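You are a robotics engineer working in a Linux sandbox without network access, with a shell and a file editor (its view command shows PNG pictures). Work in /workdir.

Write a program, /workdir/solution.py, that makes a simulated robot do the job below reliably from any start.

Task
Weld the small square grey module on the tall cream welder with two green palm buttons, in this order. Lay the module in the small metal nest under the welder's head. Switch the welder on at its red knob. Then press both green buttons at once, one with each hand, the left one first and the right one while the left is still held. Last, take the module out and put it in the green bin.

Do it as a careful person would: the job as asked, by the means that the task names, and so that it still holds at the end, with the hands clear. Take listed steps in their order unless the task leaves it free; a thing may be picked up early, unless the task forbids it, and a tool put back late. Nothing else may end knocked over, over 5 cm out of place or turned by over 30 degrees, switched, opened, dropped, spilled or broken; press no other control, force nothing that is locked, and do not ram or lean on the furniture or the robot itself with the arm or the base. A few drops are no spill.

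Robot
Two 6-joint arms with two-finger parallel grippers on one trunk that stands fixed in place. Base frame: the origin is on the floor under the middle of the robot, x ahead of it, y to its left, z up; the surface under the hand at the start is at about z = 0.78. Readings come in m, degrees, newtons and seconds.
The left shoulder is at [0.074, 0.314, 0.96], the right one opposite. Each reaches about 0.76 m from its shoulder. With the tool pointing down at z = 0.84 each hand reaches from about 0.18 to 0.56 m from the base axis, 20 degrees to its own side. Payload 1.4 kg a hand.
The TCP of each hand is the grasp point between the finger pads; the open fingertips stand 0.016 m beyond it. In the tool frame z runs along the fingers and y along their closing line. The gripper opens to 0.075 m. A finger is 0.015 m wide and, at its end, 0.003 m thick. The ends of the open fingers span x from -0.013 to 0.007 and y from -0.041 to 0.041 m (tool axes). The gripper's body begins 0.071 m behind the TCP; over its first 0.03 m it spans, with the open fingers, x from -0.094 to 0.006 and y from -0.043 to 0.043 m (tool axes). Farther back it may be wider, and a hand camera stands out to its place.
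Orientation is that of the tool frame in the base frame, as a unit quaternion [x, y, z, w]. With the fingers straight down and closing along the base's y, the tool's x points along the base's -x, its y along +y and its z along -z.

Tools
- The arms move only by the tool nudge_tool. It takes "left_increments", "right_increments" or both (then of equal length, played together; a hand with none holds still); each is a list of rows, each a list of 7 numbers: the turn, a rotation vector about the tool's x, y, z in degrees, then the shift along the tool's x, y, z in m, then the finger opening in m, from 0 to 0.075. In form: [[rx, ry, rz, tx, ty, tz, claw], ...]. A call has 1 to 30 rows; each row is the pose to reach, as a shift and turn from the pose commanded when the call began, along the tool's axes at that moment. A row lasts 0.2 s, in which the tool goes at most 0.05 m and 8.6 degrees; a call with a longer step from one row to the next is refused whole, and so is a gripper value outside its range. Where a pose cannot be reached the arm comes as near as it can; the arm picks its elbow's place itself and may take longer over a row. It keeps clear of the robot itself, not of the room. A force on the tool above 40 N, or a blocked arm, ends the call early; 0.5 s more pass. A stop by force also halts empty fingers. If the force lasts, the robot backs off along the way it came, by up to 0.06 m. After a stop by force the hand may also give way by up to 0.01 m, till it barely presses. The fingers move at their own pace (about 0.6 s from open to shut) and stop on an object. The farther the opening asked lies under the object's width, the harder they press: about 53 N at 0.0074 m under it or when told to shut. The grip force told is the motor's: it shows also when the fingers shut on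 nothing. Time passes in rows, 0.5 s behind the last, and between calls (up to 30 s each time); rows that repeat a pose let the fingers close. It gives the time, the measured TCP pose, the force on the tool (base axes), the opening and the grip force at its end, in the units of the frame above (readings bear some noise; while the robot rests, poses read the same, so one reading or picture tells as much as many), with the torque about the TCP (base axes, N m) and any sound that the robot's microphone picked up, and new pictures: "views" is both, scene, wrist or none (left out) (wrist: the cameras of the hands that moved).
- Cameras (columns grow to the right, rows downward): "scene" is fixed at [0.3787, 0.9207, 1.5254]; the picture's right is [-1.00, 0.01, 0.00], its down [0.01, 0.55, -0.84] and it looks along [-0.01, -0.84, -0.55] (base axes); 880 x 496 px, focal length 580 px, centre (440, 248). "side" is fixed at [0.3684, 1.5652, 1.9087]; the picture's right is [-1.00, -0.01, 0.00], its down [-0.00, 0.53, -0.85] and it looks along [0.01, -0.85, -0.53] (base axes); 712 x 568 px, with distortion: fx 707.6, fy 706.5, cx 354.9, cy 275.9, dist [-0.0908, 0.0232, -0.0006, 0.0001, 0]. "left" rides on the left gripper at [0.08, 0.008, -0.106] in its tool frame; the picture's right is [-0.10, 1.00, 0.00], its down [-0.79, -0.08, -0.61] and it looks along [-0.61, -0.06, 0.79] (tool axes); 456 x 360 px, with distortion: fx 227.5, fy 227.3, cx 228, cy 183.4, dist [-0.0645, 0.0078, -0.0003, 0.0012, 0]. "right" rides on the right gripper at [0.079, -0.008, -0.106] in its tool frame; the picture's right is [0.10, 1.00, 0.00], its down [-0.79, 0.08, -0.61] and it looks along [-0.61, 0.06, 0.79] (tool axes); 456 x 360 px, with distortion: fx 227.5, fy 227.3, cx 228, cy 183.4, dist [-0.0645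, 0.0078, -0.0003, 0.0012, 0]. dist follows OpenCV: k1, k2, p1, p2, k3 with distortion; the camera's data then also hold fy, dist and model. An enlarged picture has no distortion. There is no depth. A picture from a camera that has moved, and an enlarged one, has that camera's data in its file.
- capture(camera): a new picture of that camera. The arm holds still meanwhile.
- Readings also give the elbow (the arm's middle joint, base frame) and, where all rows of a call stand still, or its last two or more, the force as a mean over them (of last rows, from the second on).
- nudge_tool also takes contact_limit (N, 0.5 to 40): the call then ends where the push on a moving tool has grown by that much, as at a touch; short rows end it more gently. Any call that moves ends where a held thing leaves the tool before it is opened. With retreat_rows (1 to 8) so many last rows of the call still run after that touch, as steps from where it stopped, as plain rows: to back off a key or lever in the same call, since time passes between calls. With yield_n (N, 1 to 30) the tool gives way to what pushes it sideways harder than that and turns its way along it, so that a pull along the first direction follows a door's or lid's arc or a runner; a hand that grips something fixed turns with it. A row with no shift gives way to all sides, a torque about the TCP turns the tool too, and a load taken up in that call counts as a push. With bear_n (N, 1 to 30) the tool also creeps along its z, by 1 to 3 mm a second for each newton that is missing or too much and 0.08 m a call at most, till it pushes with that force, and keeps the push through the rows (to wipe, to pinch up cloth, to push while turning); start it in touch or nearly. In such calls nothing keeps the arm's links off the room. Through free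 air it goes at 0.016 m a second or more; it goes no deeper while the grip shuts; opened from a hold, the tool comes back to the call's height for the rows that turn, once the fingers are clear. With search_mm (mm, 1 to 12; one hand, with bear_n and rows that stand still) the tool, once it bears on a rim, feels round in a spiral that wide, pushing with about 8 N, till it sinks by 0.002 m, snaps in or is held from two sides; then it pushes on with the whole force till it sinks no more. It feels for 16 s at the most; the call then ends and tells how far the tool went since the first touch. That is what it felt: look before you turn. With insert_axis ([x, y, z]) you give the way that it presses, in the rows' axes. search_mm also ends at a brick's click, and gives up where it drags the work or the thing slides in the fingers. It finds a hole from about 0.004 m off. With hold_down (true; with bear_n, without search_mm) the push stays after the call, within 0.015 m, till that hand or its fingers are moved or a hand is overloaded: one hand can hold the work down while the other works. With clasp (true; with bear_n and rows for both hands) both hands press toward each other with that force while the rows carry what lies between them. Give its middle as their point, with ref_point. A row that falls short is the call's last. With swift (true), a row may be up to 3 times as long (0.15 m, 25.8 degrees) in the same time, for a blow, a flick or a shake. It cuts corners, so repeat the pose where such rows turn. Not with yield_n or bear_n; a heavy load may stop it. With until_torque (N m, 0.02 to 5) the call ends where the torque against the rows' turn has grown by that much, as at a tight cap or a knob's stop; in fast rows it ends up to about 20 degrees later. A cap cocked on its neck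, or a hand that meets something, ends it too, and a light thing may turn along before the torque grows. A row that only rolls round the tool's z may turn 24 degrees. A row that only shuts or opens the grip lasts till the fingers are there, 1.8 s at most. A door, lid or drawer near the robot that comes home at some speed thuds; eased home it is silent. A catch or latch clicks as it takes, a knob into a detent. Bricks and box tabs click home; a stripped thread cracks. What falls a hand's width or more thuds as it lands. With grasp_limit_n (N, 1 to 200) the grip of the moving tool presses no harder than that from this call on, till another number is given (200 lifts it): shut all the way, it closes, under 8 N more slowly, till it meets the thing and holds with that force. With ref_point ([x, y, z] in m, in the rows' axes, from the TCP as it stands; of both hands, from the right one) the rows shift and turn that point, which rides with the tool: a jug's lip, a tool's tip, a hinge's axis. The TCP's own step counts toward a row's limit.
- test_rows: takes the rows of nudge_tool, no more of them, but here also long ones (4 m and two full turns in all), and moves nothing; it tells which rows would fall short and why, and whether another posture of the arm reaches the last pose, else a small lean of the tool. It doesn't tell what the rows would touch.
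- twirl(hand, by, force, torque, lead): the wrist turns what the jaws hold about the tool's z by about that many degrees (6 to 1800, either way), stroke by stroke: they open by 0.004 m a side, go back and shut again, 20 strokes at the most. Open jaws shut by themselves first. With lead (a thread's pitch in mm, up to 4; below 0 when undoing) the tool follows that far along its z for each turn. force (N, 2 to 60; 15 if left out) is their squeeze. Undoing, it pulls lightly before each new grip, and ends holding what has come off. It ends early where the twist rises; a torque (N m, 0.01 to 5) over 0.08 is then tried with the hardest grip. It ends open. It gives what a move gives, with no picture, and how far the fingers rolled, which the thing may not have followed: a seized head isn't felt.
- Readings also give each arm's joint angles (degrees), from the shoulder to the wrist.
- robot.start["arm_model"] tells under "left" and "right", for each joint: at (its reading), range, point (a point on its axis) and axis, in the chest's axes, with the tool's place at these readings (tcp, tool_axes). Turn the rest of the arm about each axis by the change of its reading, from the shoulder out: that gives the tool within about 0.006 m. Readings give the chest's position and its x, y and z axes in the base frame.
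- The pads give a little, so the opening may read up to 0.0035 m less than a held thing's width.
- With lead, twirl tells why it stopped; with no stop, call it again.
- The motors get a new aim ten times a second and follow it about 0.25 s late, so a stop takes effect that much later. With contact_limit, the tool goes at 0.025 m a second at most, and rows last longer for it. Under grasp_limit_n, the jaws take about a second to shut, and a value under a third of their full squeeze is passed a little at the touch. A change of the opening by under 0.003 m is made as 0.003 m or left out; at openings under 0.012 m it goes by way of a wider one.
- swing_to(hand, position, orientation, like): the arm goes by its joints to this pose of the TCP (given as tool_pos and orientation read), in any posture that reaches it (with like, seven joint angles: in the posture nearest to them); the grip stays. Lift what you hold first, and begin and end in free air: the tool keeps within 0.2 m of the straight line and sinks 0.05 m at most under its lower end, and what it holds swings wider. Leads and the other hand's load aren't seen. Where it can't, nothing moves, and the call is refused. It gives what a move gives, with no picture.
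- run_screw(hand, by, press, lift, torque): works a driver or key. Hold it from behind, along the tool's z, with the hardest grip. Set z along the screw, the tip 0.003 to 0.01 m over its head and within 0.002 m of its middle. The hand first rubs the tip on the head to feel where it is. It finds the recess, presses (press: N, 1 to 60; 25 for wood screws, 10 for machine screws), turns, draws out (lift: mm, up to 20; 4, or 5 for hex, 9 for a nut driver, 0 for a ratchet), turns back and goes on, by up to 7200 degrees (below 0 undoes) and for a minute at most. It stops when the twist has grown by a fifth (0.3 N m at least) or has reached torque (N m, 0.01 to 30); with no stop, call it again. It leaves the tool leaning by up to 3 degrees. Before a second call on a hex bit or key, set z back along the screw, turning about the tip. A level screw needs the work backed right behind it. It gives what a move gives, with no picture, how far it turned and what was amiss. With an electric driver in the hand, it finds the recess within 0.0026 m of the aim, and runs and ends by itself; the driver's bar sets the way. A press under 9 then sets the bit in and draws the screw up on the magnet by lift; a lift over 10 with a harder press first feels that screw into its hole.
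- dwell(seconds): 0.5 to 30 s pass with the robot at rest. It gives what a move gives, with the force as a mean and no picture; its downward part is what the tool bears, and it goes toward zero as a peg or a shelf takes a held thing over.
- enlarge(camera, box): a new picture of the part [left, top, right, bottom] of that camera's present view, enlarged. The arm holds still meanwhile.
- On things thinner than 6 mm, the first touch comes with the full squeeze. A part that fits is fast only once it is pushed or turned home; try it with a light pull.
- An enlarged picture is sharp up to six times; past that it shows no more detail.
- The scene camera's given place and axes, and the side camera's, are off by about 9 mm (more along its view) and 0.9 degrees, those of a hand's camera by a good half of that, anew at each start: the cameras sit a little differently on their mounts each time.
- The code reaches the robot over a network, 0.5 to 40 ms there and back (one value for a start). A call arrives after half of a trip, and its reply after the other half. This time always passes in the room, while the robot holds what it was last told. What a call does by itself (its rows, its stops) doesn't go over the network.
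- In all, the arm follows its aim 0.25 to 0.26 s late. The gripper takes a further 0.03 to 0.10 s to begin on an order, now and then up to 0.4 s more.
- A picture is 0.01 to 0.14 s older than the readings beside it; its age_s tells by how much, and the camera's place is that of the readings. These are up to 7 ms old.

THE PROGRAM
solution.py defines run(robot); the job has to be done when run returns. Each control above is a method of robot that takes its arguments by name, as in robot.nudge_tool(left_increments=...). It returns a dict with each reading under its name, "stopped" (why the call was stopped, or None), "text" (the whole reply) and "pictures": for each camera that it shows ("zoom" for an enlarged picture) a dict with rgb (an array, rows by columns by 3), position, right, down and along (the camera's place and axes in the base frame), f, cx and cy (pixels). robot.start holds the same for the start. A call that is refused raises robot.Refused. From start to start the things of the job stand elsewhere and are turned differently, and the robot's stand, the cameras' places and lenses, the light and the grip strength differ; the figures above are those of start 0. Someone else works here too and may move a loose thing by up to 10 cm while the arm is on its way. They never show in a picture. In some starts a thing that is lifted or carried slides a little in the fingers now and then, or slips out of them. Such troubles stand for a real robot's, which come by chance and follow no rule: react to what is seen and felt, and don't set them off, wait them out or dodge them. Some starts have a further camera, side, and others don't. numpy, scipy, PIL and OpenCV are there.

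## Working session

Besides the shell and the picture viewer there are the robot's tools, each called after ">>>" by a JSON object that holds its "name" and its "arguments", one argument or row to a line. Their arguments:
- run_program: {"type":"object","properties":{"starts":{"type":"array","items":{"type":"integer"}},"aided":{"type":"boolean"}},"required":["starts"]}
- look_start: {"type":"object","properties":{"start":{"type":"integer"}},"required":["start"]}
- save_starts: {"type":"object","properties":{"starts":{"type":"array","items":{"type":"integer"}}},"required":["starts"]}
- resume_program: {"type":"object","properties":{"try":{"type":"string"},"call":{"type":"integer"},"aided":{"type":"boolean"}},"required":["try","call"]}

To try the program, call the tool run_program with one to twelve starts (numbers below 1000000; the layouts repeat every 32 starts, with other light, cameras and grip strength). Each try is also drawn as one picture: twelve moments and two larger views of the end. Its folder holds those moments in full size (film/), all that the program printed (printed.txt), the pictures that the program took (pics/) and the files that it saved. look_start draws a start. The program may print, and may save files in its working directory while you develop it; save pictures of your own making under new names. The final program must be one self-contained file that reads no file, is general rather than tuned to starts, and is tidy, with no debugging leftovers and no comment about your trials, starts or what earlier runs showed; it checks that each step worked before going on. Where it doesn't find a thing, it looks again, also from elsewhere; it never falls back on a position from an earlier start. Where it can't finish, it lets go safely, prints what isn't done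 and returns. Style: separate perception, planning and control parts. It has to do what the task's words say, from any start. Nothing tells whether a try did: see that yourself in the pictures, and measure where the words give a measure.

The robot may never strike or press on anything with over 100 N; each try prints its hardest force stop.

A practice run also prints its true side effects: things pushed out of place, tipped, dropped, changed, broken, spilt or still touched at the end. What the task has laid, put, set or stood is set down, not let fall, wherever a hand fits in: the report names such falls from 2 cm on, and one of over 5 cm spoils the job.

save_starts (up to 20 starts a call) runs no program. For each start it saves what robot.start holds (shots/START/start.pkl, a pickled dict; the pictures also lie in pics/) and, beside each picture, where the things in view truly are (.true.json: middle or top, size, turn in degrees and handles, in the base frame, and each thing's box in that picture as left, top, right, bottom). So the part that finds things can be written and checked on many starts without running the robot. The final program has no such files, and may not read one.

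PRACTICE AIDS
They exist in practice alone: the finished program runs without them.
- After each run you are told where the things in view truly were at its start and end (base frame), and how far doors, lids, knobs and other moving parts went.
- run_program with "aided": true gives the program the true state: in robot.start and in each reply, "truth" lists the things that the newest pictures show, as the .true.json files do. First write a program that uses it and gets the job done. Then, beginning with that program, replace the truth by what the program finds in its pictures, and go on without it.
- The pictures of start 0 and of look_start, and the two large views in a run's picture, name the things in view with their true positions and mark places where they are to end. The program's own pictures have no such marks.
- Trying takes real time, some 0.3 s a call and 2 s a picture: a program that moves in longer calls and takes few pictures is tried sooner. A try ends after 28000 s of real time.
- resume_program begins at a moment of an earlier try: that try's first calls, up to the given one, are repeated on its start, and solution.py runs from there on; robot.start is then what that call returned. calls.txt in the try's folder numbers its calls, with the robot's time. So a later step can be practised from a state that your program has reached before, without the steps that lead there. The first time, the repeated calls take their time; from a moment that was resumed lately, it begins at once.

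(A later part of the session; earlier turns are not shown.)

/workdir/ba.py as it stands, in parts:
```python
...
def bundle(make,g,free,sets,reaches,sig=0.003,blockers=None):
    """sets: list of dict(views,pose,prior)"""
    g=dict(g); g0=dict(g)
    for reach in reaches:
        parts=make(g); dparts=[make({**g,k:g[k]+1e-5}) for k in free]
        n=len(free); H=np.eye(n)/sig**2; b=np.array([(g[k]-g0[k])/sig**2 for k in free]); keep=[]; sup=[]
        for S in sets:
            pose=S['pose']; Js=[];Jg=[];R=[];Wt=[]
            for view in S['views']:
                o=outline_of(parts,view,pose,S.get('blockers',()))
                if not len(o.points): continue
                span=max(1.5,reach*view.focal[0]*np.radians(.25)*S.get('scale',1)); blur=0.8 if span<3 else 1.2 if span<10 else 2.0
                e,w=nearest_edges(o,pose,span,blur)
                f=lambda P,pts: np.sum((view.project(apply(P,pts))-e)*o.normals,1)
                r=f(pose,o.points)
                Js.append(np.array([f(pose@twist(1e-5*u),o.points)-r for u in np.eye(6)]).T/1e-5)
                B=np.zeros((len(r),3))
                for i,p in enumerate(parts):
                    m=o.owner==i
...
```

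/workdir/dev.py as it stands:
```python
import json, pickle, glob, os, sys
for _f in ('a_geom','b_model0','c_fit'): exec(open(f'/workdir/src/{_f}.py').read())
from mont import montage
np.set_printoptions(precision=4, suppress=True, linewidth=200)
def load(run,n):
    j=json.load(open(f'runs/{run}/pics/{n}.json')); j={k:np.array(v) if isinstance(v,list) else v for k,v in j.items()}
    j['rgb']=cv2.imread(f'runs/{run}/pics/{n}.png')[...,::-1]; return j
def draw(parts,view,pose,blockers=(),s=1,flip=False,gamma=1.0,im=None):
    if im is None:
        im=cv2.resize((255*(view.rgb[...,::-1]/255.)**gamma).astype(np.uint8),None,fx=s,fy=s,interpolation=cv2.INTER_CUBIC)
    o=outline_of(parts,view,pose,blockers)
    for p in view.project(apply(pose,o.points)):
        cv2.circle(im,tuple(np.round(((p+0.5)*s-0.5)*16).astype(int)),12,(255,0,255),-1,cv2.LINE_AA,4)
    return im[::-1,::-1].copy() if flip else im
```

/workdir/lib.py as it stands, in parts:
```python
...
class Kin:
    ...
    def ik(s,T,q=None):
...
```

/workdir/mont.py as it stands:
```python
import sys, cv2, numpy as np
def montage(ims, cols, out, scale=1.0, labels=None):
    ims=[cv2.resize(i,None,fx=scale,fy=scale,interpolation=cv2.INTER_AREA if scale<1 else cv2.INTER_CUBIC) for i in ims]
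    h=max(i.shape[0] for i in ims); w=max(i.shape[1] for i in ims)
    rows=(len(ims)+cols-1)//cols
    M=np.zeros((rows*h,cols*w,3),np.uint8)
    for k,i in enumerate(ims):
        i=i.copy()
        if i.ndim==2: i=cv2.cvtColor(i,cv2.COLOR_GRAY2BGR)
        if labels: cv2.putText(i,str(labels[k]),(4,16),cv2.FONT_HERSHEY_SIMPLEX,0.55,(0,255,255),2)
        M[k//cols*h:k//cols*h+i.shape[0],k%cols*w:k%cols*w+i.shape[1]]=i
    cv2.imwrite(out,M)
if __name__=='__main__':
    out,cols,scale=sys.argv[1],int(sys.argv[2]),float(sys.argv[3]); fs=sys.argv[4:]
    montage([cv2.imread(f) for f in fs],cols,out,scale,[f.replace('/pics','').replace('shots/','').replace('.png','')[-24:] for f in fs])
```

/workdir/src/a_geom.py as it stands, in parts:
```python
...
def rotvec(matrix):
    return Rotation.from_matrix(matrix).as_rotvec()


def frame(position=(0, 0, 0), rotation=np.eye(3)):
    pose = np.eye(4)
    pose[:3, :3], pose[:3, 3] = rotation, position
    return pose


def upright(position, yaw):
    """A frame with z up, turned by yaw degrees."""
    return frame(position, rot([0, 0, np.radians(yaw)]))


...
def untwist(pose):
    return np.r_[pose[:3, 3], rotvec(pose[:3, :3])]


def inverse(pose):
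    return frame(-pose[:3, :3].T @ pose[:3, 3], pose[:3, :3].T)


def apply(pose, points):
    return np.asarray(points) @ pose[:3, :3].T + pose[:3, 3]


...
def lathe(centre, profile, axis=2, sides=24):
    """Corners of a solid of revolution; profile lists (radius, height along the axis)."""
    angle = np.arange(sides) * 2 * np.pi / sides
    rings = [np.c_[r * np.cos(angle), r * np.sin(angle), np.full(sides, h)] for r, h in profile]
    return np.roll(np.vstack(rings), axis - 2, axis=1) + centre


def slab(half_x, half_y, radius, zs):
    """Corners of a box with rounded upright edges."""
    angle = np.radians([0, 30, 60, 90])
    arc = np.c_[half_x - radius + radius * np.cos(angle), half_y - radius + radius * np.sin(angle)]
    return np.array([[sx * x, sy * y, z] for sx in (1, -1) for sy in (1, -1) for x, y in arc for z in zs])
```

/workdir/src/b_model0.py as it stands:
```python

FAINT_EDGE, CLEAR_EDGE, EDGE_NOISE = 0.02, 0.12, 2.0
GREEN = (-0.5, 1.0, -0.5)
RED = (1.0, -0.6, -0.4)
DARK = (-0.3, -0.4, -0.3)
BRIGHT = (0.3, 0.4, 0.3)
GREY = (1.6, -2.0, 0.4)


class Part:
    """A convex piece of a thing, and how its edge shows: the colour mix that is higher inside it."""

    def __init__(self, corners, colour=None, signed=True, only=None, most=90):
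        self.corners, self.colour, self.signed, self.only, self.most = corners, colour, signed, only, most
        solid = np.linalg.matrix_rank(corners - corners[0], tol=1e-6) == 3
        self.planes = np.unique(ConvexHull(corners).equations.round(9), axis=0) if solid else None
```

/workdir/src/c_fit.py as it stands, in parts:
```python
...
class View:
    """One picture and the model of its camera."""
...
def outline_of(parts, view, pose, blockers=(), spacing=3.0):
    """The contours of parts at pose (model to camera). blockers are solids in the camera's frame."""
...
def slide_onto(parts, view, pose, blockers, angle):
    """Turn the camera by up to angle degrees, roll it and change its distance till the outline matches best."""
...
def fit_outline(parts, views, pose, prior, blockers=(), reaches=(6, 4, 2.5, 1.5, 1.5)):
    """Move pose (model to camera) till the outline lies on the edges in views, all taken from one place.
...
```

View /workdir/tmp/a.png

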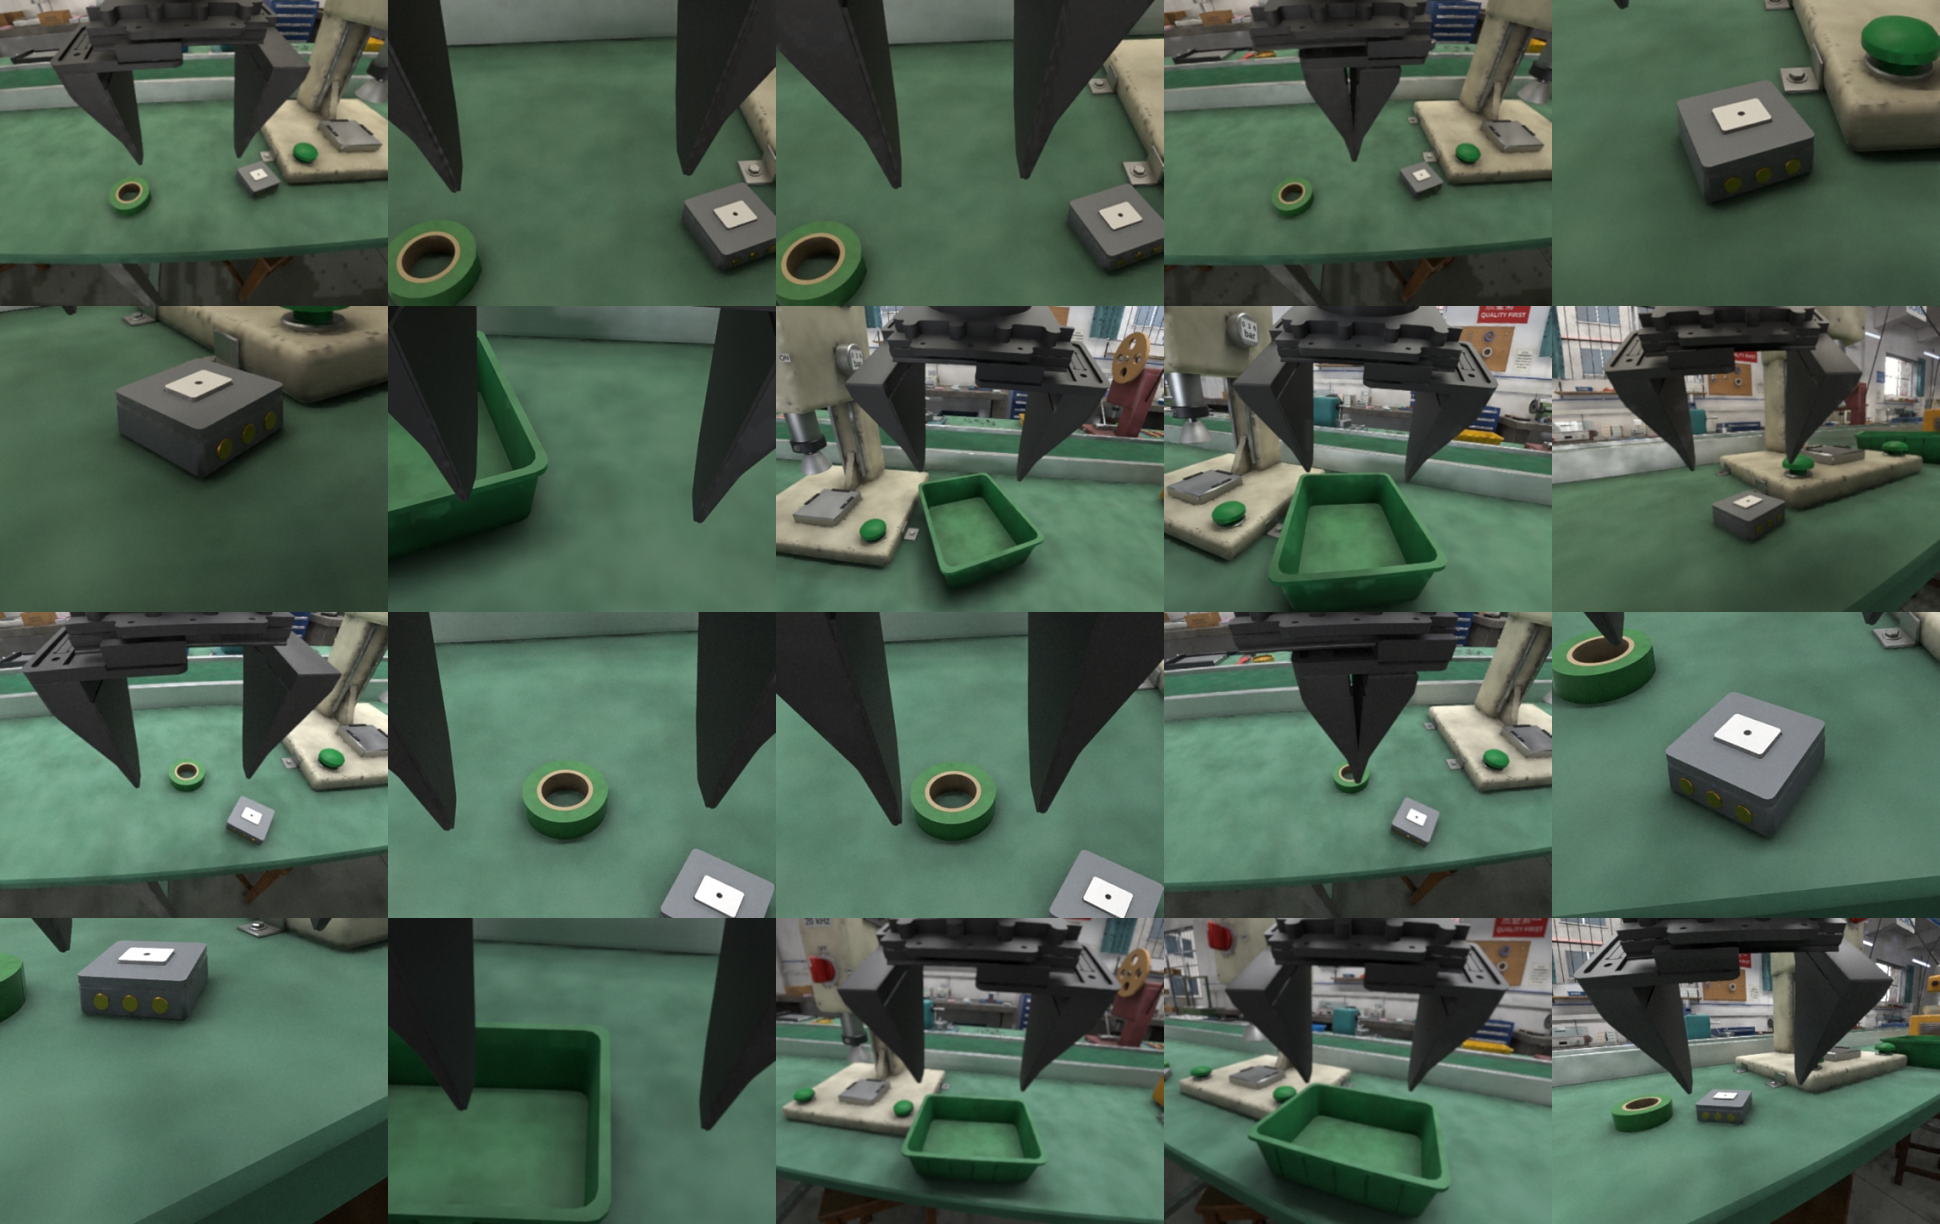

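```bash
cd /workdir; cat > geo3.py <<'E'
from ba import *
F0=dict(x0=.002,z0=.016,x1=-.008,z1=.014,t0=.003,xb=.006,zk=-.008,tk=.006,xk=-.028,tkk=.005,tb=.021,gb=.002,xs=-.053,gs=.002,xb2=.006)
def fingers(g,w):
    g=type('g',(),g); P=[]
    for s in (1,-1):
        f=lambda L: np.array([[x,s*(w/2+y),z] for x,y,z in L])
        kink=[(g.xb,0,g.zk),(g.xb,g.tk,g.zk),(g.xk,0,g.zk),(g.xk,g.tkk,g.zk)]
        P.append(Part(f([(g.x0,0,g.z0),(g.x0,g.t0,g.z0),(g.x1,0,g.z1),(g.x1,g.t0,g.z1)]+kink),DARK,only=lambda p:p[:,2]>-.004))
        P.append(Part(f(kink+[(g.xb2,g.gb,-.058),(g.xb2,g.tb,-.058),(g.xs,g.gs,-.036),(g.xs,.008,-.036)]),DARK,only=lambda p:(p[:,2]<-.012)&((p[:,2]>-.033)|((abs(p[:,1])>w/2+.008)&(p[:,2]>-.05)&(p[:,0]>0)))))
    return P
def read(o,h): return frame(o[h+'_tool_pos'],Rotation.from_quat(o[h+'_orientation']).as_matrix())
if __name__=='__main__':
    sets=[]
    for r in (24,2,15,29):
        T,am,log=pickle.load(open(f'runs/007_start{r}/log.pkl','rb'))
        for h in ('left','right'):
            L=[l for l in log if l[1]==h and l[0]=='finger']
            v=View(L[0][3]); p0=inverse(v.pose)@read(L[0][2],h)
            print(r,h,inverse(p0)[:3,3],v.focal,v.centre,v.dist,[l[2][h+'_grip_width'] for l in L],p0[2,:3])
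            prior=lambda P,p0=p0: untwist(P@inverse(p0))/[.003,.003,.004,.006,.006,.006]
            views=[View(L[0][3]),View(L[0][4]),View(L[1][3]),View(L[1][4])]
            for vv,l in zip(views,(0,0,1,1)): vv.w=L[l][2][h+'_grip_width']
            P=slide_onto(fingers(F0,.075),v,p0,(),4)
            P=fit_outline(fingers(F0,.075),views[:2],P,prior,reaches=(8,6,4,3)).pose
            sets.append(dict(views=views,pose=P,prior=prior,p0=p0))
    g=bundle(fingers,F0,[k for k in F0 if k not in('z0','xb')],sets,[6,5,4,3,3,2,2,1.5,1.5,1],sig=.004)
    for S in sets: print((untwist(inverse(S['p0'])@S['pose'])*[1e3,1e3,1e3,57.3,57.3,57.3]).round(1), (inverse(S['pose'])[:3,3]-inverse(S['p0'])[:3,3]).round(4))
    pickle.dump(g,open('tmp/fing.pkl','wb'))
    montage([draw(fingers(g,v.w),v,S['pose'],flip=True,gamma=.7) for S in sets[1:4:2] for v in S['views']],4,'tmp/a.png')
E
python3 - <<'E'
s=open('/workdir/ba.py').read()
s=s.replace("        parts=make(g); dparts=[make({**g,k:g[k]+1e-5}) for k in free]\n","        cache={}\n")
s=s.replace("                o=outline_of(parts,view,pose,S.get('blockers',()))\n","""                arg=(view.w,) if hasattr(view,'w') else ()
                if arg not in cache: cache[arg]=(make(g,*arg),[make({**g,k:g[k]+1e-5},*arg) for k in free])
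                parts,dparts=cache[arg]
                o=outline_of(parts,view,pose,S.get('blockers',()))
""")
open('/workdir/ba.py','w').write(s)
E
time python3 geo3.py
```

```text
24 left [ 0.0798  0.0068 -0.1069] [227.5 227.3] [227.5 182.9] [-0.0645  0.0078 -0.0003  0.0012  0.    ] [0.075, 0.04, 0.0] [-0.6107 -0.0583  0.7897]
24 right [ 0.0795 -0.0086 -0.1063] [227.5 227.3] [227.5 182.9] [-0.0645  0.0078 -0.0003  0.0012  0.    ] [0.075, 0.04, 0.0] [-0.61    0.0605  0.7901]
2 left [ 0.0798  0.0071 -0.1071] [227.5 227.3] [227.5 182.9] [-0.0645  0.0078 -0.0003  0.0012  0.    ] [0.075, 0.04, 0.0] [-0.6092 -0.0598  0.7908]
2 right [ 0.0794 -0.0085 -0.1062] [227.5 227.3] [227.5 182.9] [-0.0645  0.0078 -0.0003  0.0012  0.    ] [0.075, 0.04, 0.0] [-0.6087  0.0599  0.7911]
15 left [ 0.0786  0.0087 -0.1067] [227.5 227.3] [227.5 182.9] [-0.0645  0.0078 -0.0003  0.0012  0.    ] [0.0749, 0.04, 0.0] [-0.6107 -0.0601  0.7895]
15 right [ 0.0794 -0.0071 -0.1061] [227.5 227.3] [227.5 182.9] [-0.0645  0.0078 -0.0003  0.0012  0.    ] [0.0749, 0.04, 0.0] [-0.6105  0.0603  0.7897]
29 left [ 0.0796  0.0071 -0.1069] [227.5 227.3] [227.5 182.9] [-0.0645  0.0078 -0.0003  0.0012  0.    ] [0.075, 0.0401, 0.0] [-0.6095 -0.0582  0.7907]
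29 right [ 0.0791 -0.0085 -0.1062] [227.5 227.3] [227.5 182.9] [-0.0645  0.0078 -0.0003  0.0012  0.    ] [0.075, 0.0401, 0.0] [-0.61    0.0612  0.79  ]
6 support 0.86
5 support 0.922
4 support 0.934
3 support 0.93
3 support 0.929
2 support 0.922
2 support 0.923
1.5 support 0.92
1.5 support 0.918
1 support 0.903
x0=0.0057(0.4), x1=-0.0060(0.5), z1=0.0153(0.5), t0=0.0028(0.1), zk=-0.0106(0.6), tk=0.0073(0.2), xk=-0.0260(0.6), tkk=0.0050(4.0), tb=0.0275(0.5), gb=0.0020(4.0), xs=-0.0542(1.6), gs=0.0034(0.3), xb2=0.0055(0.7)
[-12.1   1.2   2.6  -0.2  -0.1   0.4] [ 0.012  -0.0014 -0.0026]
[-5.3 -0.3  6.7 -0.4  0.   0.1] [ 0.0053  0.0009 -0.0067]
[ 0.9 -8.6 -6.1  0.4 -0.1 -0.1] [-0.0011  0.0079  0.0059]
[-6.  -7.2 -9.  -0.2 -0.3  0.3] [0.0055 0.0071 0.0085]
[ 2.5  1.6 -7.8 -0.   0.1  0. ] [-0.0023 -0.0016  0.0079]
[-3.1  0.3  0.3  0.1 -0.3 -0.2] [ 0.0026 -0.0003 -0.0007]
[ 9.   1.3 -8.7 -0.5  0.3  0.1] [-0.0085 -0.0006  0.0091]
[ 1.7  2.7 -4.5 -0.3 -0.2 -0. ] [-0.002  -0.0021  0.0042]
real	0m3.284s
user	0m3.307s
sys	0m0.180s
```

View /workdir/tmp/a.png

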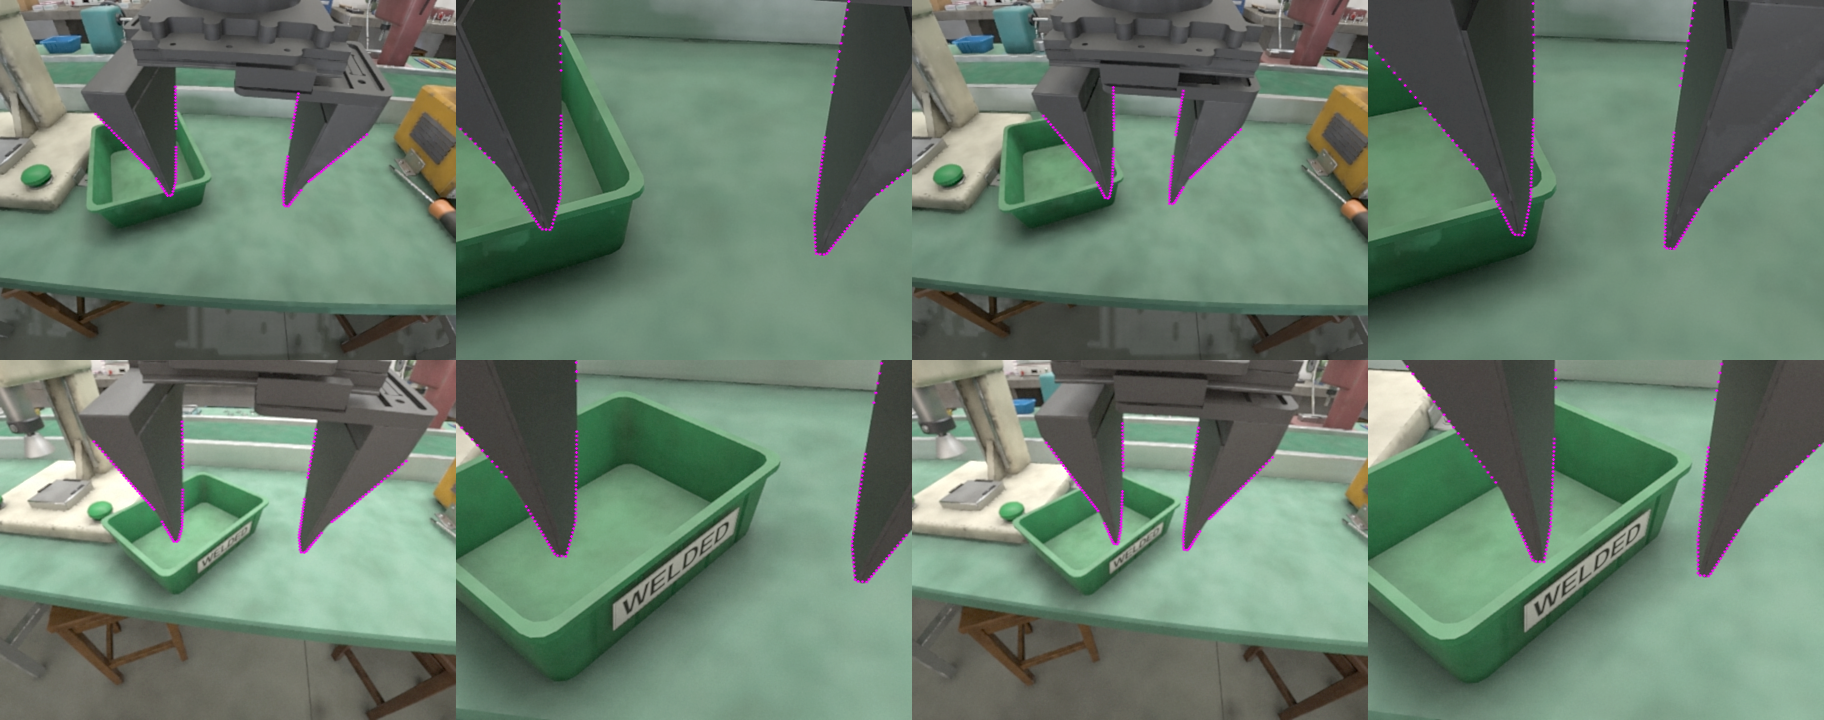

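```bash
cd /workdir; cat > geo4.py <<'E'
from ba import *
from geo3 import fingers, read
from lib import Kin
import geo2
gf=pickle.load(open('tmp/fing.pkl','rb')); g0,old=pickle.load(open('tmp/geo.pkl','rb'))
g0.update(pz=-.015,rh=.003,bz0=-.0067,bz1=.002,bz2=.006,bz3=.009,bz4=.010,hz=.075,hz1=.103,cz0=.1125,cz1=.1288,kz=.245,kbx=-.067,headz=.185,heady=.037,
   lz=.32,lr=.005,lx=-.044,dz0=.36,dz1=.39,dy=.026,dx=-.041)
def welder(g):
    g=type('g',(),g); P=[]
    for s in (1,-1):
        P.append(Part(lathe((-.05,s*.115,0),[(g.br,g.bz0),(g.br,g.bz1),(g.br2,g.bz2),(g.br3,g.bz3),(.001,g.bz4)],sides=16),GREEN))
        P.append(Part(box((g.rx0,g.rx1),(s*g.ry0,s*g.ry1),(0,g.rh)),DARK))
    P.append(Part(box((g.bx0,g.bx1),(-g.by,g.by),(0,g.rh)),DARK))
    P.append(Part(np.vstack([box((-g.px,g.pxb),(-g.py+g.ch,g.py-g.ch),(g.pz,-g.ch)),box((-g.px+g.ch,g.pxb-g.ch),(-g.py,g.py),(g.pz,-g.ch)),box((-g.px+g.ch,g.pxb-g.ch),(-g.py+g.ch,g.py-g.ch),(0,))]),BRIGHT,signed=False,most=150))
    P.append(Part(lathe((0,0,0),[(g.cr,g.cz0),(g.cr,g.cz1)]),DARK))
    P.append(Part(lathe((0,0,0),[(g.hr,g.hz),(g.hr1,g.hz1)]),BRIGHT,signed=False))
    P.append(Part(lathe((0,0,0),[(g.ramr,g.cz1),(g.ramr,.19)]),BRIGHT,signed=False,only=lambda p:(p[:,2]>.135)&(p[:,2]<.175)))
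    P.append(Part(lathe((0,0,g.kz),[(g.kr,g.kx0),(g.kr,g.kx1)],axis=0),RED,only=lambda p: abs(p[:,1])>.007))
    P.append(Part(box((g.kbx,g.kx0),(-g.kby,g.kby),(g.kz-g.kbz,g.kz+g.kbz)),RED,only=lambda p:p[:,0]<-.055))
    P.append(Part(box((g.headx,.17),(-g.heady,g.heady),(g.headz,.45))))
    return P
def blockers(mount,w):
    S=[box((-.098,.01),(-.048,.048),(-.11,-.062))]
    for s in (1,-1):
        S.append(np.array([[x,s*(w/2+y),z] for x,z,t in ((.008,.018,.005),(-.009,.018,.005),(.008,-.064,.032),(-.097,-.056,.03)) for y in (-.002,t)]))
    return [ConvexHull(apply(mount,c)).equations for c in S]
def mounts(log):
    M={}
    for h in ('left','right'):
        L=[l for l in log if l[1]==h and l[0]=='finger']
        v=View(L[0][3]); p0=inverse(v.pose)@read(L[0][2],h)
        prior=lambda P,p0=p0: untwist(P@inverse(p0))/[.006,.006,.006,.008,.008,.008]
        P=slide_onto(fingers(gf,.075),v,p0,(),5)
        M[h]=fit_outline(fingers(gf,.075),[v,View(L[0][4])],P,prior,reaches=(8,6,4,3,2,1)).pose
    return M
if __name__=='__main__':
    sets=[]
    for r in (24,2,15,29):
        T,am,log=pickle.load(open(f'runs/007_start{r}/log.pkl','rb')); M=mounts(log)
        W=frame(T['ultrasonic welder nest']['top'])
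        for tag,h,o,p,z in log:
            if tag!='welder': continue
            p0=M[h]@inverse(read(o,h))@W; views=[View(p),View(z)]; B=blockers(M[h],.075)
            prior=lambda P,p0=p0: untwist(P@inverse(p0))/[.02,.02,.02,.1,.1,.1]
            P=slide_onto(welder(g0),views[0],p0,B,8)
            f=fit_outline(welder(g0),views[:1],P,prior,B); f=fit_outline(welder(g0),views,f.pose,prior,B,reaches=(3,2))
            sets.append(dict(views=views,pose=f.pose,prior=prior,blockers=B,info=(r,h,o,M[h],W,am),sup=f.support))
    n=len(sets)
    for views,P in old: sets.append(dict(views=views,pose=P,prior=lambda P,p0=P: untwist(P@inverse(p0))/[.02,.02,.02,.05,.05,.05],scale=1 if views[0].size[0]<500 else .2))
    free='px pxb py ch ry0 ry1 rx0 rx1 rh bx0 bx1 by br bz0 bz1 br2 bz2 bz3 bz4 cr cz0 cz1 hr hz hr1 hz1 kr kx0 kx1 kby kbz kbx ramr kz'.split()
    g=bundle(welder,g0,free,[S for S in sets if S.get('sup',1)>.6],[3,2,2,1.5,1.5,1,1],sig=.002)
    pickle.dump((g,[{k:v for k,v in S.items() if k!='prior'} for S in sets]),open('tmp/geo4.pkl','wb'))
    for S in sets[:n]:
        r,h,o,M,W,am=S['info']; K=Kin(am[h],np.array([0,0,.96])); Tr=read(o,h); Tt=W@inverse(S['pose'])@M
        q=np.radians(o[h+'_joint angles'])[K.J]; qr,_=K.ik(Tr,q); qt,e=K.ik(Tt,q)
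        print(r,h[0],round(S['sup'],2),'pos',((Tt[:3,3]-Tr[:3,3])*1e3).round(1),'rot tool',np.degrees(rotvec(Tr[:3,:3].T@Tt[:3,:3])).round(1),'dq',np.degrees(qt-qr).round(1),'q',np.degrees(q).round(),'fk',np.degrees(abs(qr-q)).max().round(1))
E
time python3 geo4.py
```

```text
3 support 0.796
2 support 0.785
2 support 0.79
1.5 support 0.773
1.5 support 0.774
1 support 0.742
1 support 0.75
px=0.0414(0.1), pxb=0.0410(0.2), py=0.0411(0.1), ch=0.0027(0.1), ry0=0.0336(0.1), ry1=0.0394(0.1), rx0=-0.0135(0.2), rx1=0.0197(0.2), rh=0.0022(0.1), bx0=0.0337(0.2), bx1=0.0394(0.2), by=0.0196(0.1), br=0.0193(0.1), bz0=-0.0068(0.1), bz1=0.0011(0.2), br2=0.0160(0.2), bz2=0.0052(0.2), bz3=0.0088(0.2), bz4=0.0091(0.5), cr=0.0236(0.1), cz0=0.1119(0.2), cz1=0.1274(0.2), hr=0.0239(0.1), hz=0.0742(0.1), hr1=0.0115(0.2), hz1=0.1026(0.2), kr=0.0172(0.1), kx0=-0.0454(0.3), kx1=-0.0411(0.2), kby=0.0046(0.2), kbz=0.0170(0.2), kbx=-0.0662(0.3), ramr=0.0200(0.1), kz=0.2449(0.3)
24 l 0.72 pos [-1.8 -2.1  4.5] rot tool [-0.8 -0.2 -3. ] dq [ 0.4 -0.3 -0.6  0.7  1.   3.4] q [22.  6. 94. 43. 91.  1.] fk 0.1
24 l 0.61 pos [-1.2 -1.4  3. ] rot tool [-0.3  0.3 -3.6] dq [-0.  -0.2 -0.7  1.1  0.3  3.6] q [ 11.  22. 106.   8.  77. -13.] fk 0.1
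24 l 0.68 pos [ -4.4 -11.8   2.7] rot tool [-4.9 -0.5  2.7] dq [ 3.5  3.5 -4.1 -0.4  8.4 -3.4] q [ 44.   8. 120. -37. 133.   0.] fk 0.1
24 l 0.7 pos [-3.7 -0.   5. ] rot tool [ 0.1  0.5 -2.6] dq [-0.1 -1.1 -0.6  2.1 -0.2  2.6] q [ 24.  -0. 124. -24.  90.   0.] fk 0.1
24 l 0.58 pos [ 1.3 -1.4  8.2] rot tool [-0.7  1.4 -3.2] dq [-0.2 -0.3 -2.9  5.  -0.1  4. ] q [ 37.  25. 108. -10. 121.  19.] fk 0.1
24 l 0.36 pos [11.8  5.   8.3] rot tool [ 4.6 -3.7 -1.4] dq [-2.5 -0.5  3.2 -8.6 -5.7 -2.3] q [ 34.  40. 102. -23. 120.  16.] fk 0.1
24 r 0.76 pos [ 0.9 -3.  -3.9] rot tool [0.8 2.1 1.7] dq [-0.5  1.7 -2.3  2.7  0.   1.6] q [36. 17. 81. 46. 99. 12.] fk 0.2
24 r 0.75 pos [-1.3 -3.1 -5.2] rot tool [0.1 1.9 2.2] dq [-0.4  0.9 -1.2  2.2 -0.   1.8] q [24. 28. 97. 10. 86. -4.] fk 0.1
2 l 0.8 pos [-1.2 -0.2  1. ] rot tool [-0.7  0.6  0.6] dq [ 0.5  0.4 -1.1  1.3  1.  -0.2] q [26. 20. 76. 46. 93.  4.] fk 0.1
2 l 0.75 pos [-1.6 -0.3 -0.6] rot tool [-0.5  0.6  0.6] dq [ 0.4 -0.  -0.1  0.6  0.8 -0.4] q [ 16.  34.  87.  15.  80. -10.] fk 0.1
2 l 0.89 pos [-0.4 -0.8  2. ] rot tool [-0.5  1.6  1.1] dq [ 0.2 -0.  -2.2  4.4  0.7  0.4] q [ 44.  22. 101. -32. 133.   1.] fk 0.2
2 l 0.85 pos [-3.6 -0.9 -1.7] rot tool [-0.3  0.7  0.9] dq [ 0.6 -0.4  0.3  0.8  0.8 -0.8] q [ 28.  14. 108. -22.  93.   1.] fk 0.1
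2 l 0.75 pos [-1.   1.1 -0.8] rot tool [-0.7  0.3  0.9] dq [ 0.2  0.2 -0.4  0.9  0.7 -0.5] q [ 38.  39.  85.  -1. 123.  20.] fk 0.3
2 l 0.71 pos [-2.7 -0.8 -1.5] rot tool [-0.3  0.4  1. ] dq [ 0.3  0.  -0.1  0.8  0.4 -0.5] q [ 35.  53.  77. -10. 121.  17.] fk 0.1
2 r 0.76 pos [-0.  -1.   1.9] rot tool [-1.7  0.4 -2. ] dq [-0.6  0.2 -0.9  0.9 -2.1 -2.4] q [26. 21. 76. 46. 93.  4.] fk 0.1
2 r 0.72 pos [-3.1 -1.8  2.4] rot tool [-1.5 -0.2 -2. ] dq [-0.5 -0.8  0.8  0.1 -1.9 -2.3] q [ 16.  34.  86.  15.  80. -10.] fk 0.1
15 l 0.75 pos [ 0.5  3.5 -3.3] rot tool [-0.7  2.3 -0.4] dq [-0.4  1.7 -2.3  2.9  0.2  0.3] q [29.  9. 90. 43. 95.  7.] fk 0.1
15 l 0.76 pos [-1.3  1.7 -5.2] rot tool [-0.1  2.2 -0.9] dq [-0.1  1.2 -1.8  2.7  0.3  0.6] q [ 18.  25. 102.   9.  82.  -8.] fk 0.1
15 l 0.76 pos [  7.3  -0.7 -12.9] rot tool [-0.8 -2.5  1.7] dq [-0.2  3.6  1.4 -8.7  0.5 -4.5] q [ 48.  15. 110. -35. 138.   1.] fk 0.1
15 l 0.79 pos [  0.8   2.  -10.4] rot tool [-0.1  1.8  0.2] dq [-0.3  0.8 -0.1  1.1 -0.3 -0.1] q [ 32.   5. 119. -24.  97.   1.] fk 0.1
15 l 0.59 pos [ 7.1  4.  -0.1] rot tool [-1.4  3.9  0.8] dq [-1.2  2.  -6.4  9.  -1.3  1.2] q [ 42.  32.  98.  -4. 126.  23.] fk 0.1
15 l 0.59 pos [ 1.7  2.9 -4.8] rot tool [-0.4  3.   0.9] dq [-0.7  0.8 -2.9  5.4 -1.2  0.6] q [ 38.  45.  92. -16. 124.  19.] fk 0.1
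15 r 0.7 pos [ 1.6 -4.1 -3.8] rot tool [-0.4  2.2 -1.9] dq [-0.8  1.7 -2.1  2.4 -1.  -2.4] q [29.  9. 90. 43. 95.  7.] fk 0.1
15 r 0.53 pos [ 9.   0.1 -4.9] rot tool [-2.1  2.4 -1.2] dq [-0.8  3.6 -5.7  4.9 -2.2 -2.3] q [ 18.  24. 102.   9.  82.  -8.] fk 0.2
29 l 0.78 pos [-2.7 -3.4 10.7] rot tool [-0.1 -3.2  2.5] dq [ 0.9 -3.   2.9 -3.1  0.5 -1.8] q [19. 16. 83. 44. 89. -1.] fk 0.1
29 l 0.76 pos [-3.8 -1.7 10.5] rot tool [-0.6 -3.2  3.3] dq [ 0.4 -3.4  4.8 -4.8  0.  -2.2] q [ 10.  32.  90.  15.  76. -15.] fk 0.2
29 l 0.8 pos [-9.9  1.6  9.9] rot tool [ 1.3 -5.5  0.9] dq [  0.7  -1.2   5.3 -11.   -0.8  -5.1] q [ 38.  15. 111. -36. 128.   0.] fk 0.1
29 l 0.73 pos [-13.6  10.1  12. ] rot tool [ 6.1 -4.3 -0.4] dq [-3.7 -3.6  5.5 -6.  -9.7  0.5] q [ 21.  10. 114. -23.  87.  -1.] fk 0.2
29 l 0.72 pos [-8.6 -2.7 11.6] rot tool [ 1.  -3.   1.1] dq [ 1.1 -2.9  4.4 -4.8  0.8 -2.2] q [ 33.  34.  95.  -7. 118.  16.] fk 0.0
29 l 0.74 pos [-9.6 -4.2 12.2] rot tool [ 1.  -2.6  1.3] dq [ 1.1 -2.8  4.6 -4.7  0.5 -2.2] q [ 30.  48.  88. -16. 117.  14.] fk 0.3
29 r 0.78 pos [ 1.7 -3.3 -2.3] rot tool [ 0.2  1.8 -3. ] dq [-0.2  1.9 -3.1  3.  -0.2 -3. ] q [32. 26. 68. 48. 97.  9.] fk 0.2
29 r 0.73 pos [-0.2 -3.2 -3.5] rot tool [-0.1  1.7 -2.5] dq [-0.1  0.9 -1.7  2.4  0.  -2.7] q [22. 38. 81. 15. 84. -6.] fk 0.1
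real	0m30.859s
user	0m29.307s
sys	0m2.519s
```

```bash
cd /workdir; sed -i 's/^GREY = .*/GREY = (0.8, -1.0, 0.2)/' src/b_model0.py; cat > geo5.py <<'E'
from ba import *
from geo4 import mounts, blockers, read
M0=dict(h=.026,r=.004,top=.018,lx=.0115,ly=.0095,lz=.020,hb=.0255,lz0=.018)
def module(g):
    g=type('g',(),g)
    return [Part(np.vstack([slab(g.h,g.h,g.r,(g.top,)),slab(g.hb,g.hb,g.r,(0,))]),GREY,most=160),
            Part(slab(g.h,g.h,g.r,(g.top,)),BRIGHT,most=120),Part(slab(g.lx,g.ly,.0015,(g.lz,)),BRIGHT)]
B0=dict(a=.1,b=.075,r=.012,top=.06,lip=.054,ai=.093,bi=.068,ri=.01,a0=.086,b0=.061,r0=.012,af=.083,bf=.058,zf=.004)
def bin_(g):
    g=type('g',(),g)
    return [Part(slab(g.a,g.b,g.r,(g.lip,g.top)),(0,.9,-.9),most=120),Part(slab(g.ai,g.bi,g.ri,(g.top+.0001,)),DARK,signed=False,most=120),
      Part(np.vstack([slab(g.a0,g.b0,g.r0,(0,)),slab(g.ai+.002,g.bi+.002,g.ri,(g.lip,))]),(0,.9,-.9),only=lambda p:p[:,2]<.045,most=120)]
if __name__=='__main__':
    sets=[];bs=[]
    _,WS=pickle.load(open('tmp/geo4.pkl','rb'))
    for r in (24,2,15,29):
        T,am,log=pickle.load(open(f'runs/007_start{r}/log.pkl','rb')); M=mounts(log)
        cor={}
        for S in WS:
            if 'info' in S and S['info'][0]==r and S['info'][1] not in cor:
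                _,h,o,Mm,W,_=S['info']; Tr=read(o,h); Tt=W@inverse(S['pose'])@Mm; cor[h]=(Tt[:3,3]-Tr[:3,3],Tr[:3,:3].T@Tt[:3,:3])
        for k,(tag,h,o,p,z) in enumerate(log):
            if tag not in('module','bin'): continue
            t=T['switch module' if tag=='module' else 'parts bin']; c=t['centre']; yaw=t['yaw']
            if r==15 and k==4: c=[.569,.273]; yaw=-131
            Tr=read(o,h); Tt=frame(Tr[:3,3]+cor[h][0],Tr[:3,:3]@cor[h][1])
            p0=M[h]@inverse(Tt)@upright([c[0],c[1],.78],yaw); B=blockers(M[h],.075)
            prior=lambda P,p0=p0: untwist(inverse(p0)@P)/[.005,.005,.004,.015,.015,.03]
            views=[View(z)] if z else [View(p)]; parts=module(M0) if tag=='module' else bin_(B0)
            P=slide_onto(parts,views[0],p0,B,3)
            f=fit_outline(parts,views,P,prior,B,reaches=(3,2))
            (sets if tag=='module' else bs).append(dict(views=views,pose=f.pose,prior=prior,blockers=B,p0=p0))
    g=bundle(module,M0,[k for k in M0 if k not in('h','lz0')],sets,[3,2,2,1.5,1.5,1,1,.7],sig=.002)
    gb=bundle(bin_,B0,'r lip ai bi ri a0 b0 r0 b'.split(),bs,[6,5,4,3,2,2,1.5,1.5],sig=.004)
    for S in sets+bs: print((untwist(inverse(S['p0'])@S['pose'])*[1e3,1e3,1e3,57.3,57.3,57.3]).round(1))
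    montage([draw(module(g),S['views'][0],S['pose'],S['blockers'],flip=True) for S in sets[2:6]]+[draw(bin_(gb),S['views'][0],S['pose'],S['blockers'],flip=True) for S in bs[2:6]],4,'tmp/a.png')
E
time python3 geo5.py
```

```text
3 support 0.953
2 support 0.95
2 support 0.95
1.5 support 0.941
1.5 support 0.94
1 support 0.903
1 support 0.901
0.7 support 0.903
r=0.0034(0.3), top=0.0185(0.2), lx=0.0122(0.1), ly=0.0092(0.1), lz=0.0205(0.2), hb=0.0257(0.2)
6 support 0.628
5 support 0.673
4 support 0.645
3 support 0.615
2 support 0.578
2 support 0.579
1.5 support 0.591
1.5 support 0.597
r=0.0129(2.4), lip=0.0428(0.8), ai=0.0975(0.5), bi=0.0716(0.5), ri=0.0118(1.1), a0=0.0860(0.8), b0=0.0659(0.7), r0=0.0122(2.6), b=0.0723(0.7)
[ 0.1 -1.5  3.4  0.1  0.2 -0.1]
[ 0.3 -0.3  3.6  0.1 -0.2 -0.2]
[ 0.6 -0.4  2.5 -0.1  0.1  0.2]
[-0.3 -1.4  2.3 -0.1  0.2  0.2]
[-2.8 -1.7  1.4 -0.3  0.2  0.2]
[-5.6 -4.5  1.6 -0.5  1.1  0. ]
[ 0.  -1.2  3.8  0.5  0.4 -0.2]
[ 1.1 -4.3  2.3 -1.  -0.3 -0.1]
[-6.4 -1.8 -1.2 -0.  -0.3  0.7]
[-6.5 -6.  -1.  -0.3 -0.   0.6]
[-5.4 -1.3 -1.2 -0.4 -0.6 -0.2]
[-5.8 -2.8 -2.1 -0.8 -0.1 -0.4]
[-3.1  3.5 -2.8 -1.5 -0.1  0.8]
[-6.1 -2.4 -4.2  0.5  0.6  0.7]
[ 3.6  2.  -3.  -0.4 -0.3  0.7]
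[ 5.7  1.5 -2.2 -0.3 -0.7  0.5]
real	0m6.450s
user	0m5.824s
sys	0m0.799s
```

View /workdir/tmp/a.png

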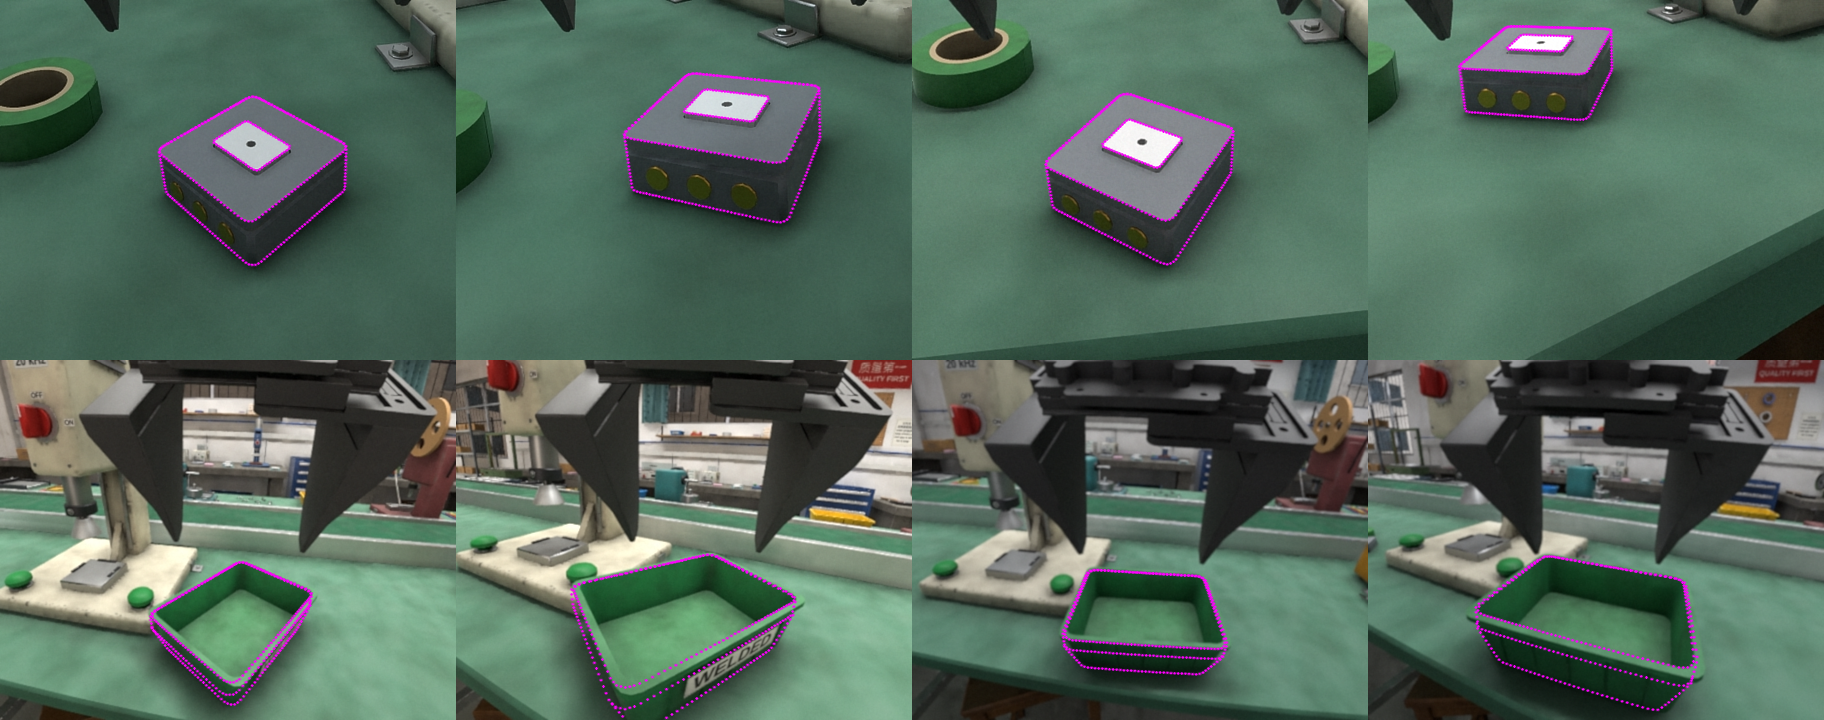

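```bash
cd /workdir; sed -i "s/^B0=dict(a=.1,b=.075,r=.012,top=.06,lip=.054,ai=.093,bi=.068/B0=dict(a=.105,b=.08,r=.014,top=.06,lip=.056,ai=.0975,bi=.0725/; s/'r lip ai bi ri a0 b0 r0 b'/'r a ai bi ri a0 b0 r0 b'/; s/\[6,5,4,3,2,2,1.5,1.5\],sig=.004/[4,3,3,2,2,1.5,1.5],sig=.004/; s/a0=.086,b0=.061/a0=.088,b0=.064/" geo5.py; python3 geo5.py | sed -n 10,17p; cat > s5.py <<'E'
from dev import *
import geo4
g,WS=pickle.load(open('tmp/geo4.pkl','rb'))
ims=[]
extra=[Part(box((-.085,.17),(-.147,.147),(-.045,-.015)),DARK),Part(box((-.039,.17),(-.037,.037),(.185,.46)),DARK),Part(box((.098,.168),(-.03,.03),(-.015,.185)),DARK),
 Part(box((-.188,.25),(-.3,.4),(-.045,)),DARK,most=400)]+[Part(box((x-.012,x+.012),(s*.147,s*.172),(-.045,-.02)),DARK) for x in (-.02,.115) for s in (1,-1)]
for S in (WS[-3],WS[-2]):
    v=View(load({id(WS[-3]):'003_start1',id(WS[-2]):'003_start9'}[id(S)],'000_scene'))
    im=None
    for p in extra: im=draw([p],v,S['pose'],s=2,im=im)
    ims.append(im[:,800:1760] if S is WS[-3] else im[:,330:1290])
montage(ims,2,'tmp/b.png')
E
python3 s5.py; python3 - <<'E'
import cv2,numpy as np
a=cv2.imread('/workdir/tmp/a.png')[360:]; b=cv2.imread('/workdir/tmp/b.png'); a=cv2.resize(a,(b.shape[1],a.shape[0]*b.shape[1]//a.shape[1])); cv2.imwrite('/workdir/tmp/c.png',np.vstack([a,b]))
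E
```

```text
4 support 0.617
3 support 0.547
3 support 0.56
2 support 0.514
2 support 0.519
1.5 support 0.524
1.5 support 0.522
r=0.0138(2.8), a=0.1042(0.8), ai=0.0968(0.6), bi=0.0731(0.5), ri=0.0112(1.4), a0=0.0863(1.0), b0=0.0626(0.7), r0=0.0109(2.3), b=0.0780(0.6)
```

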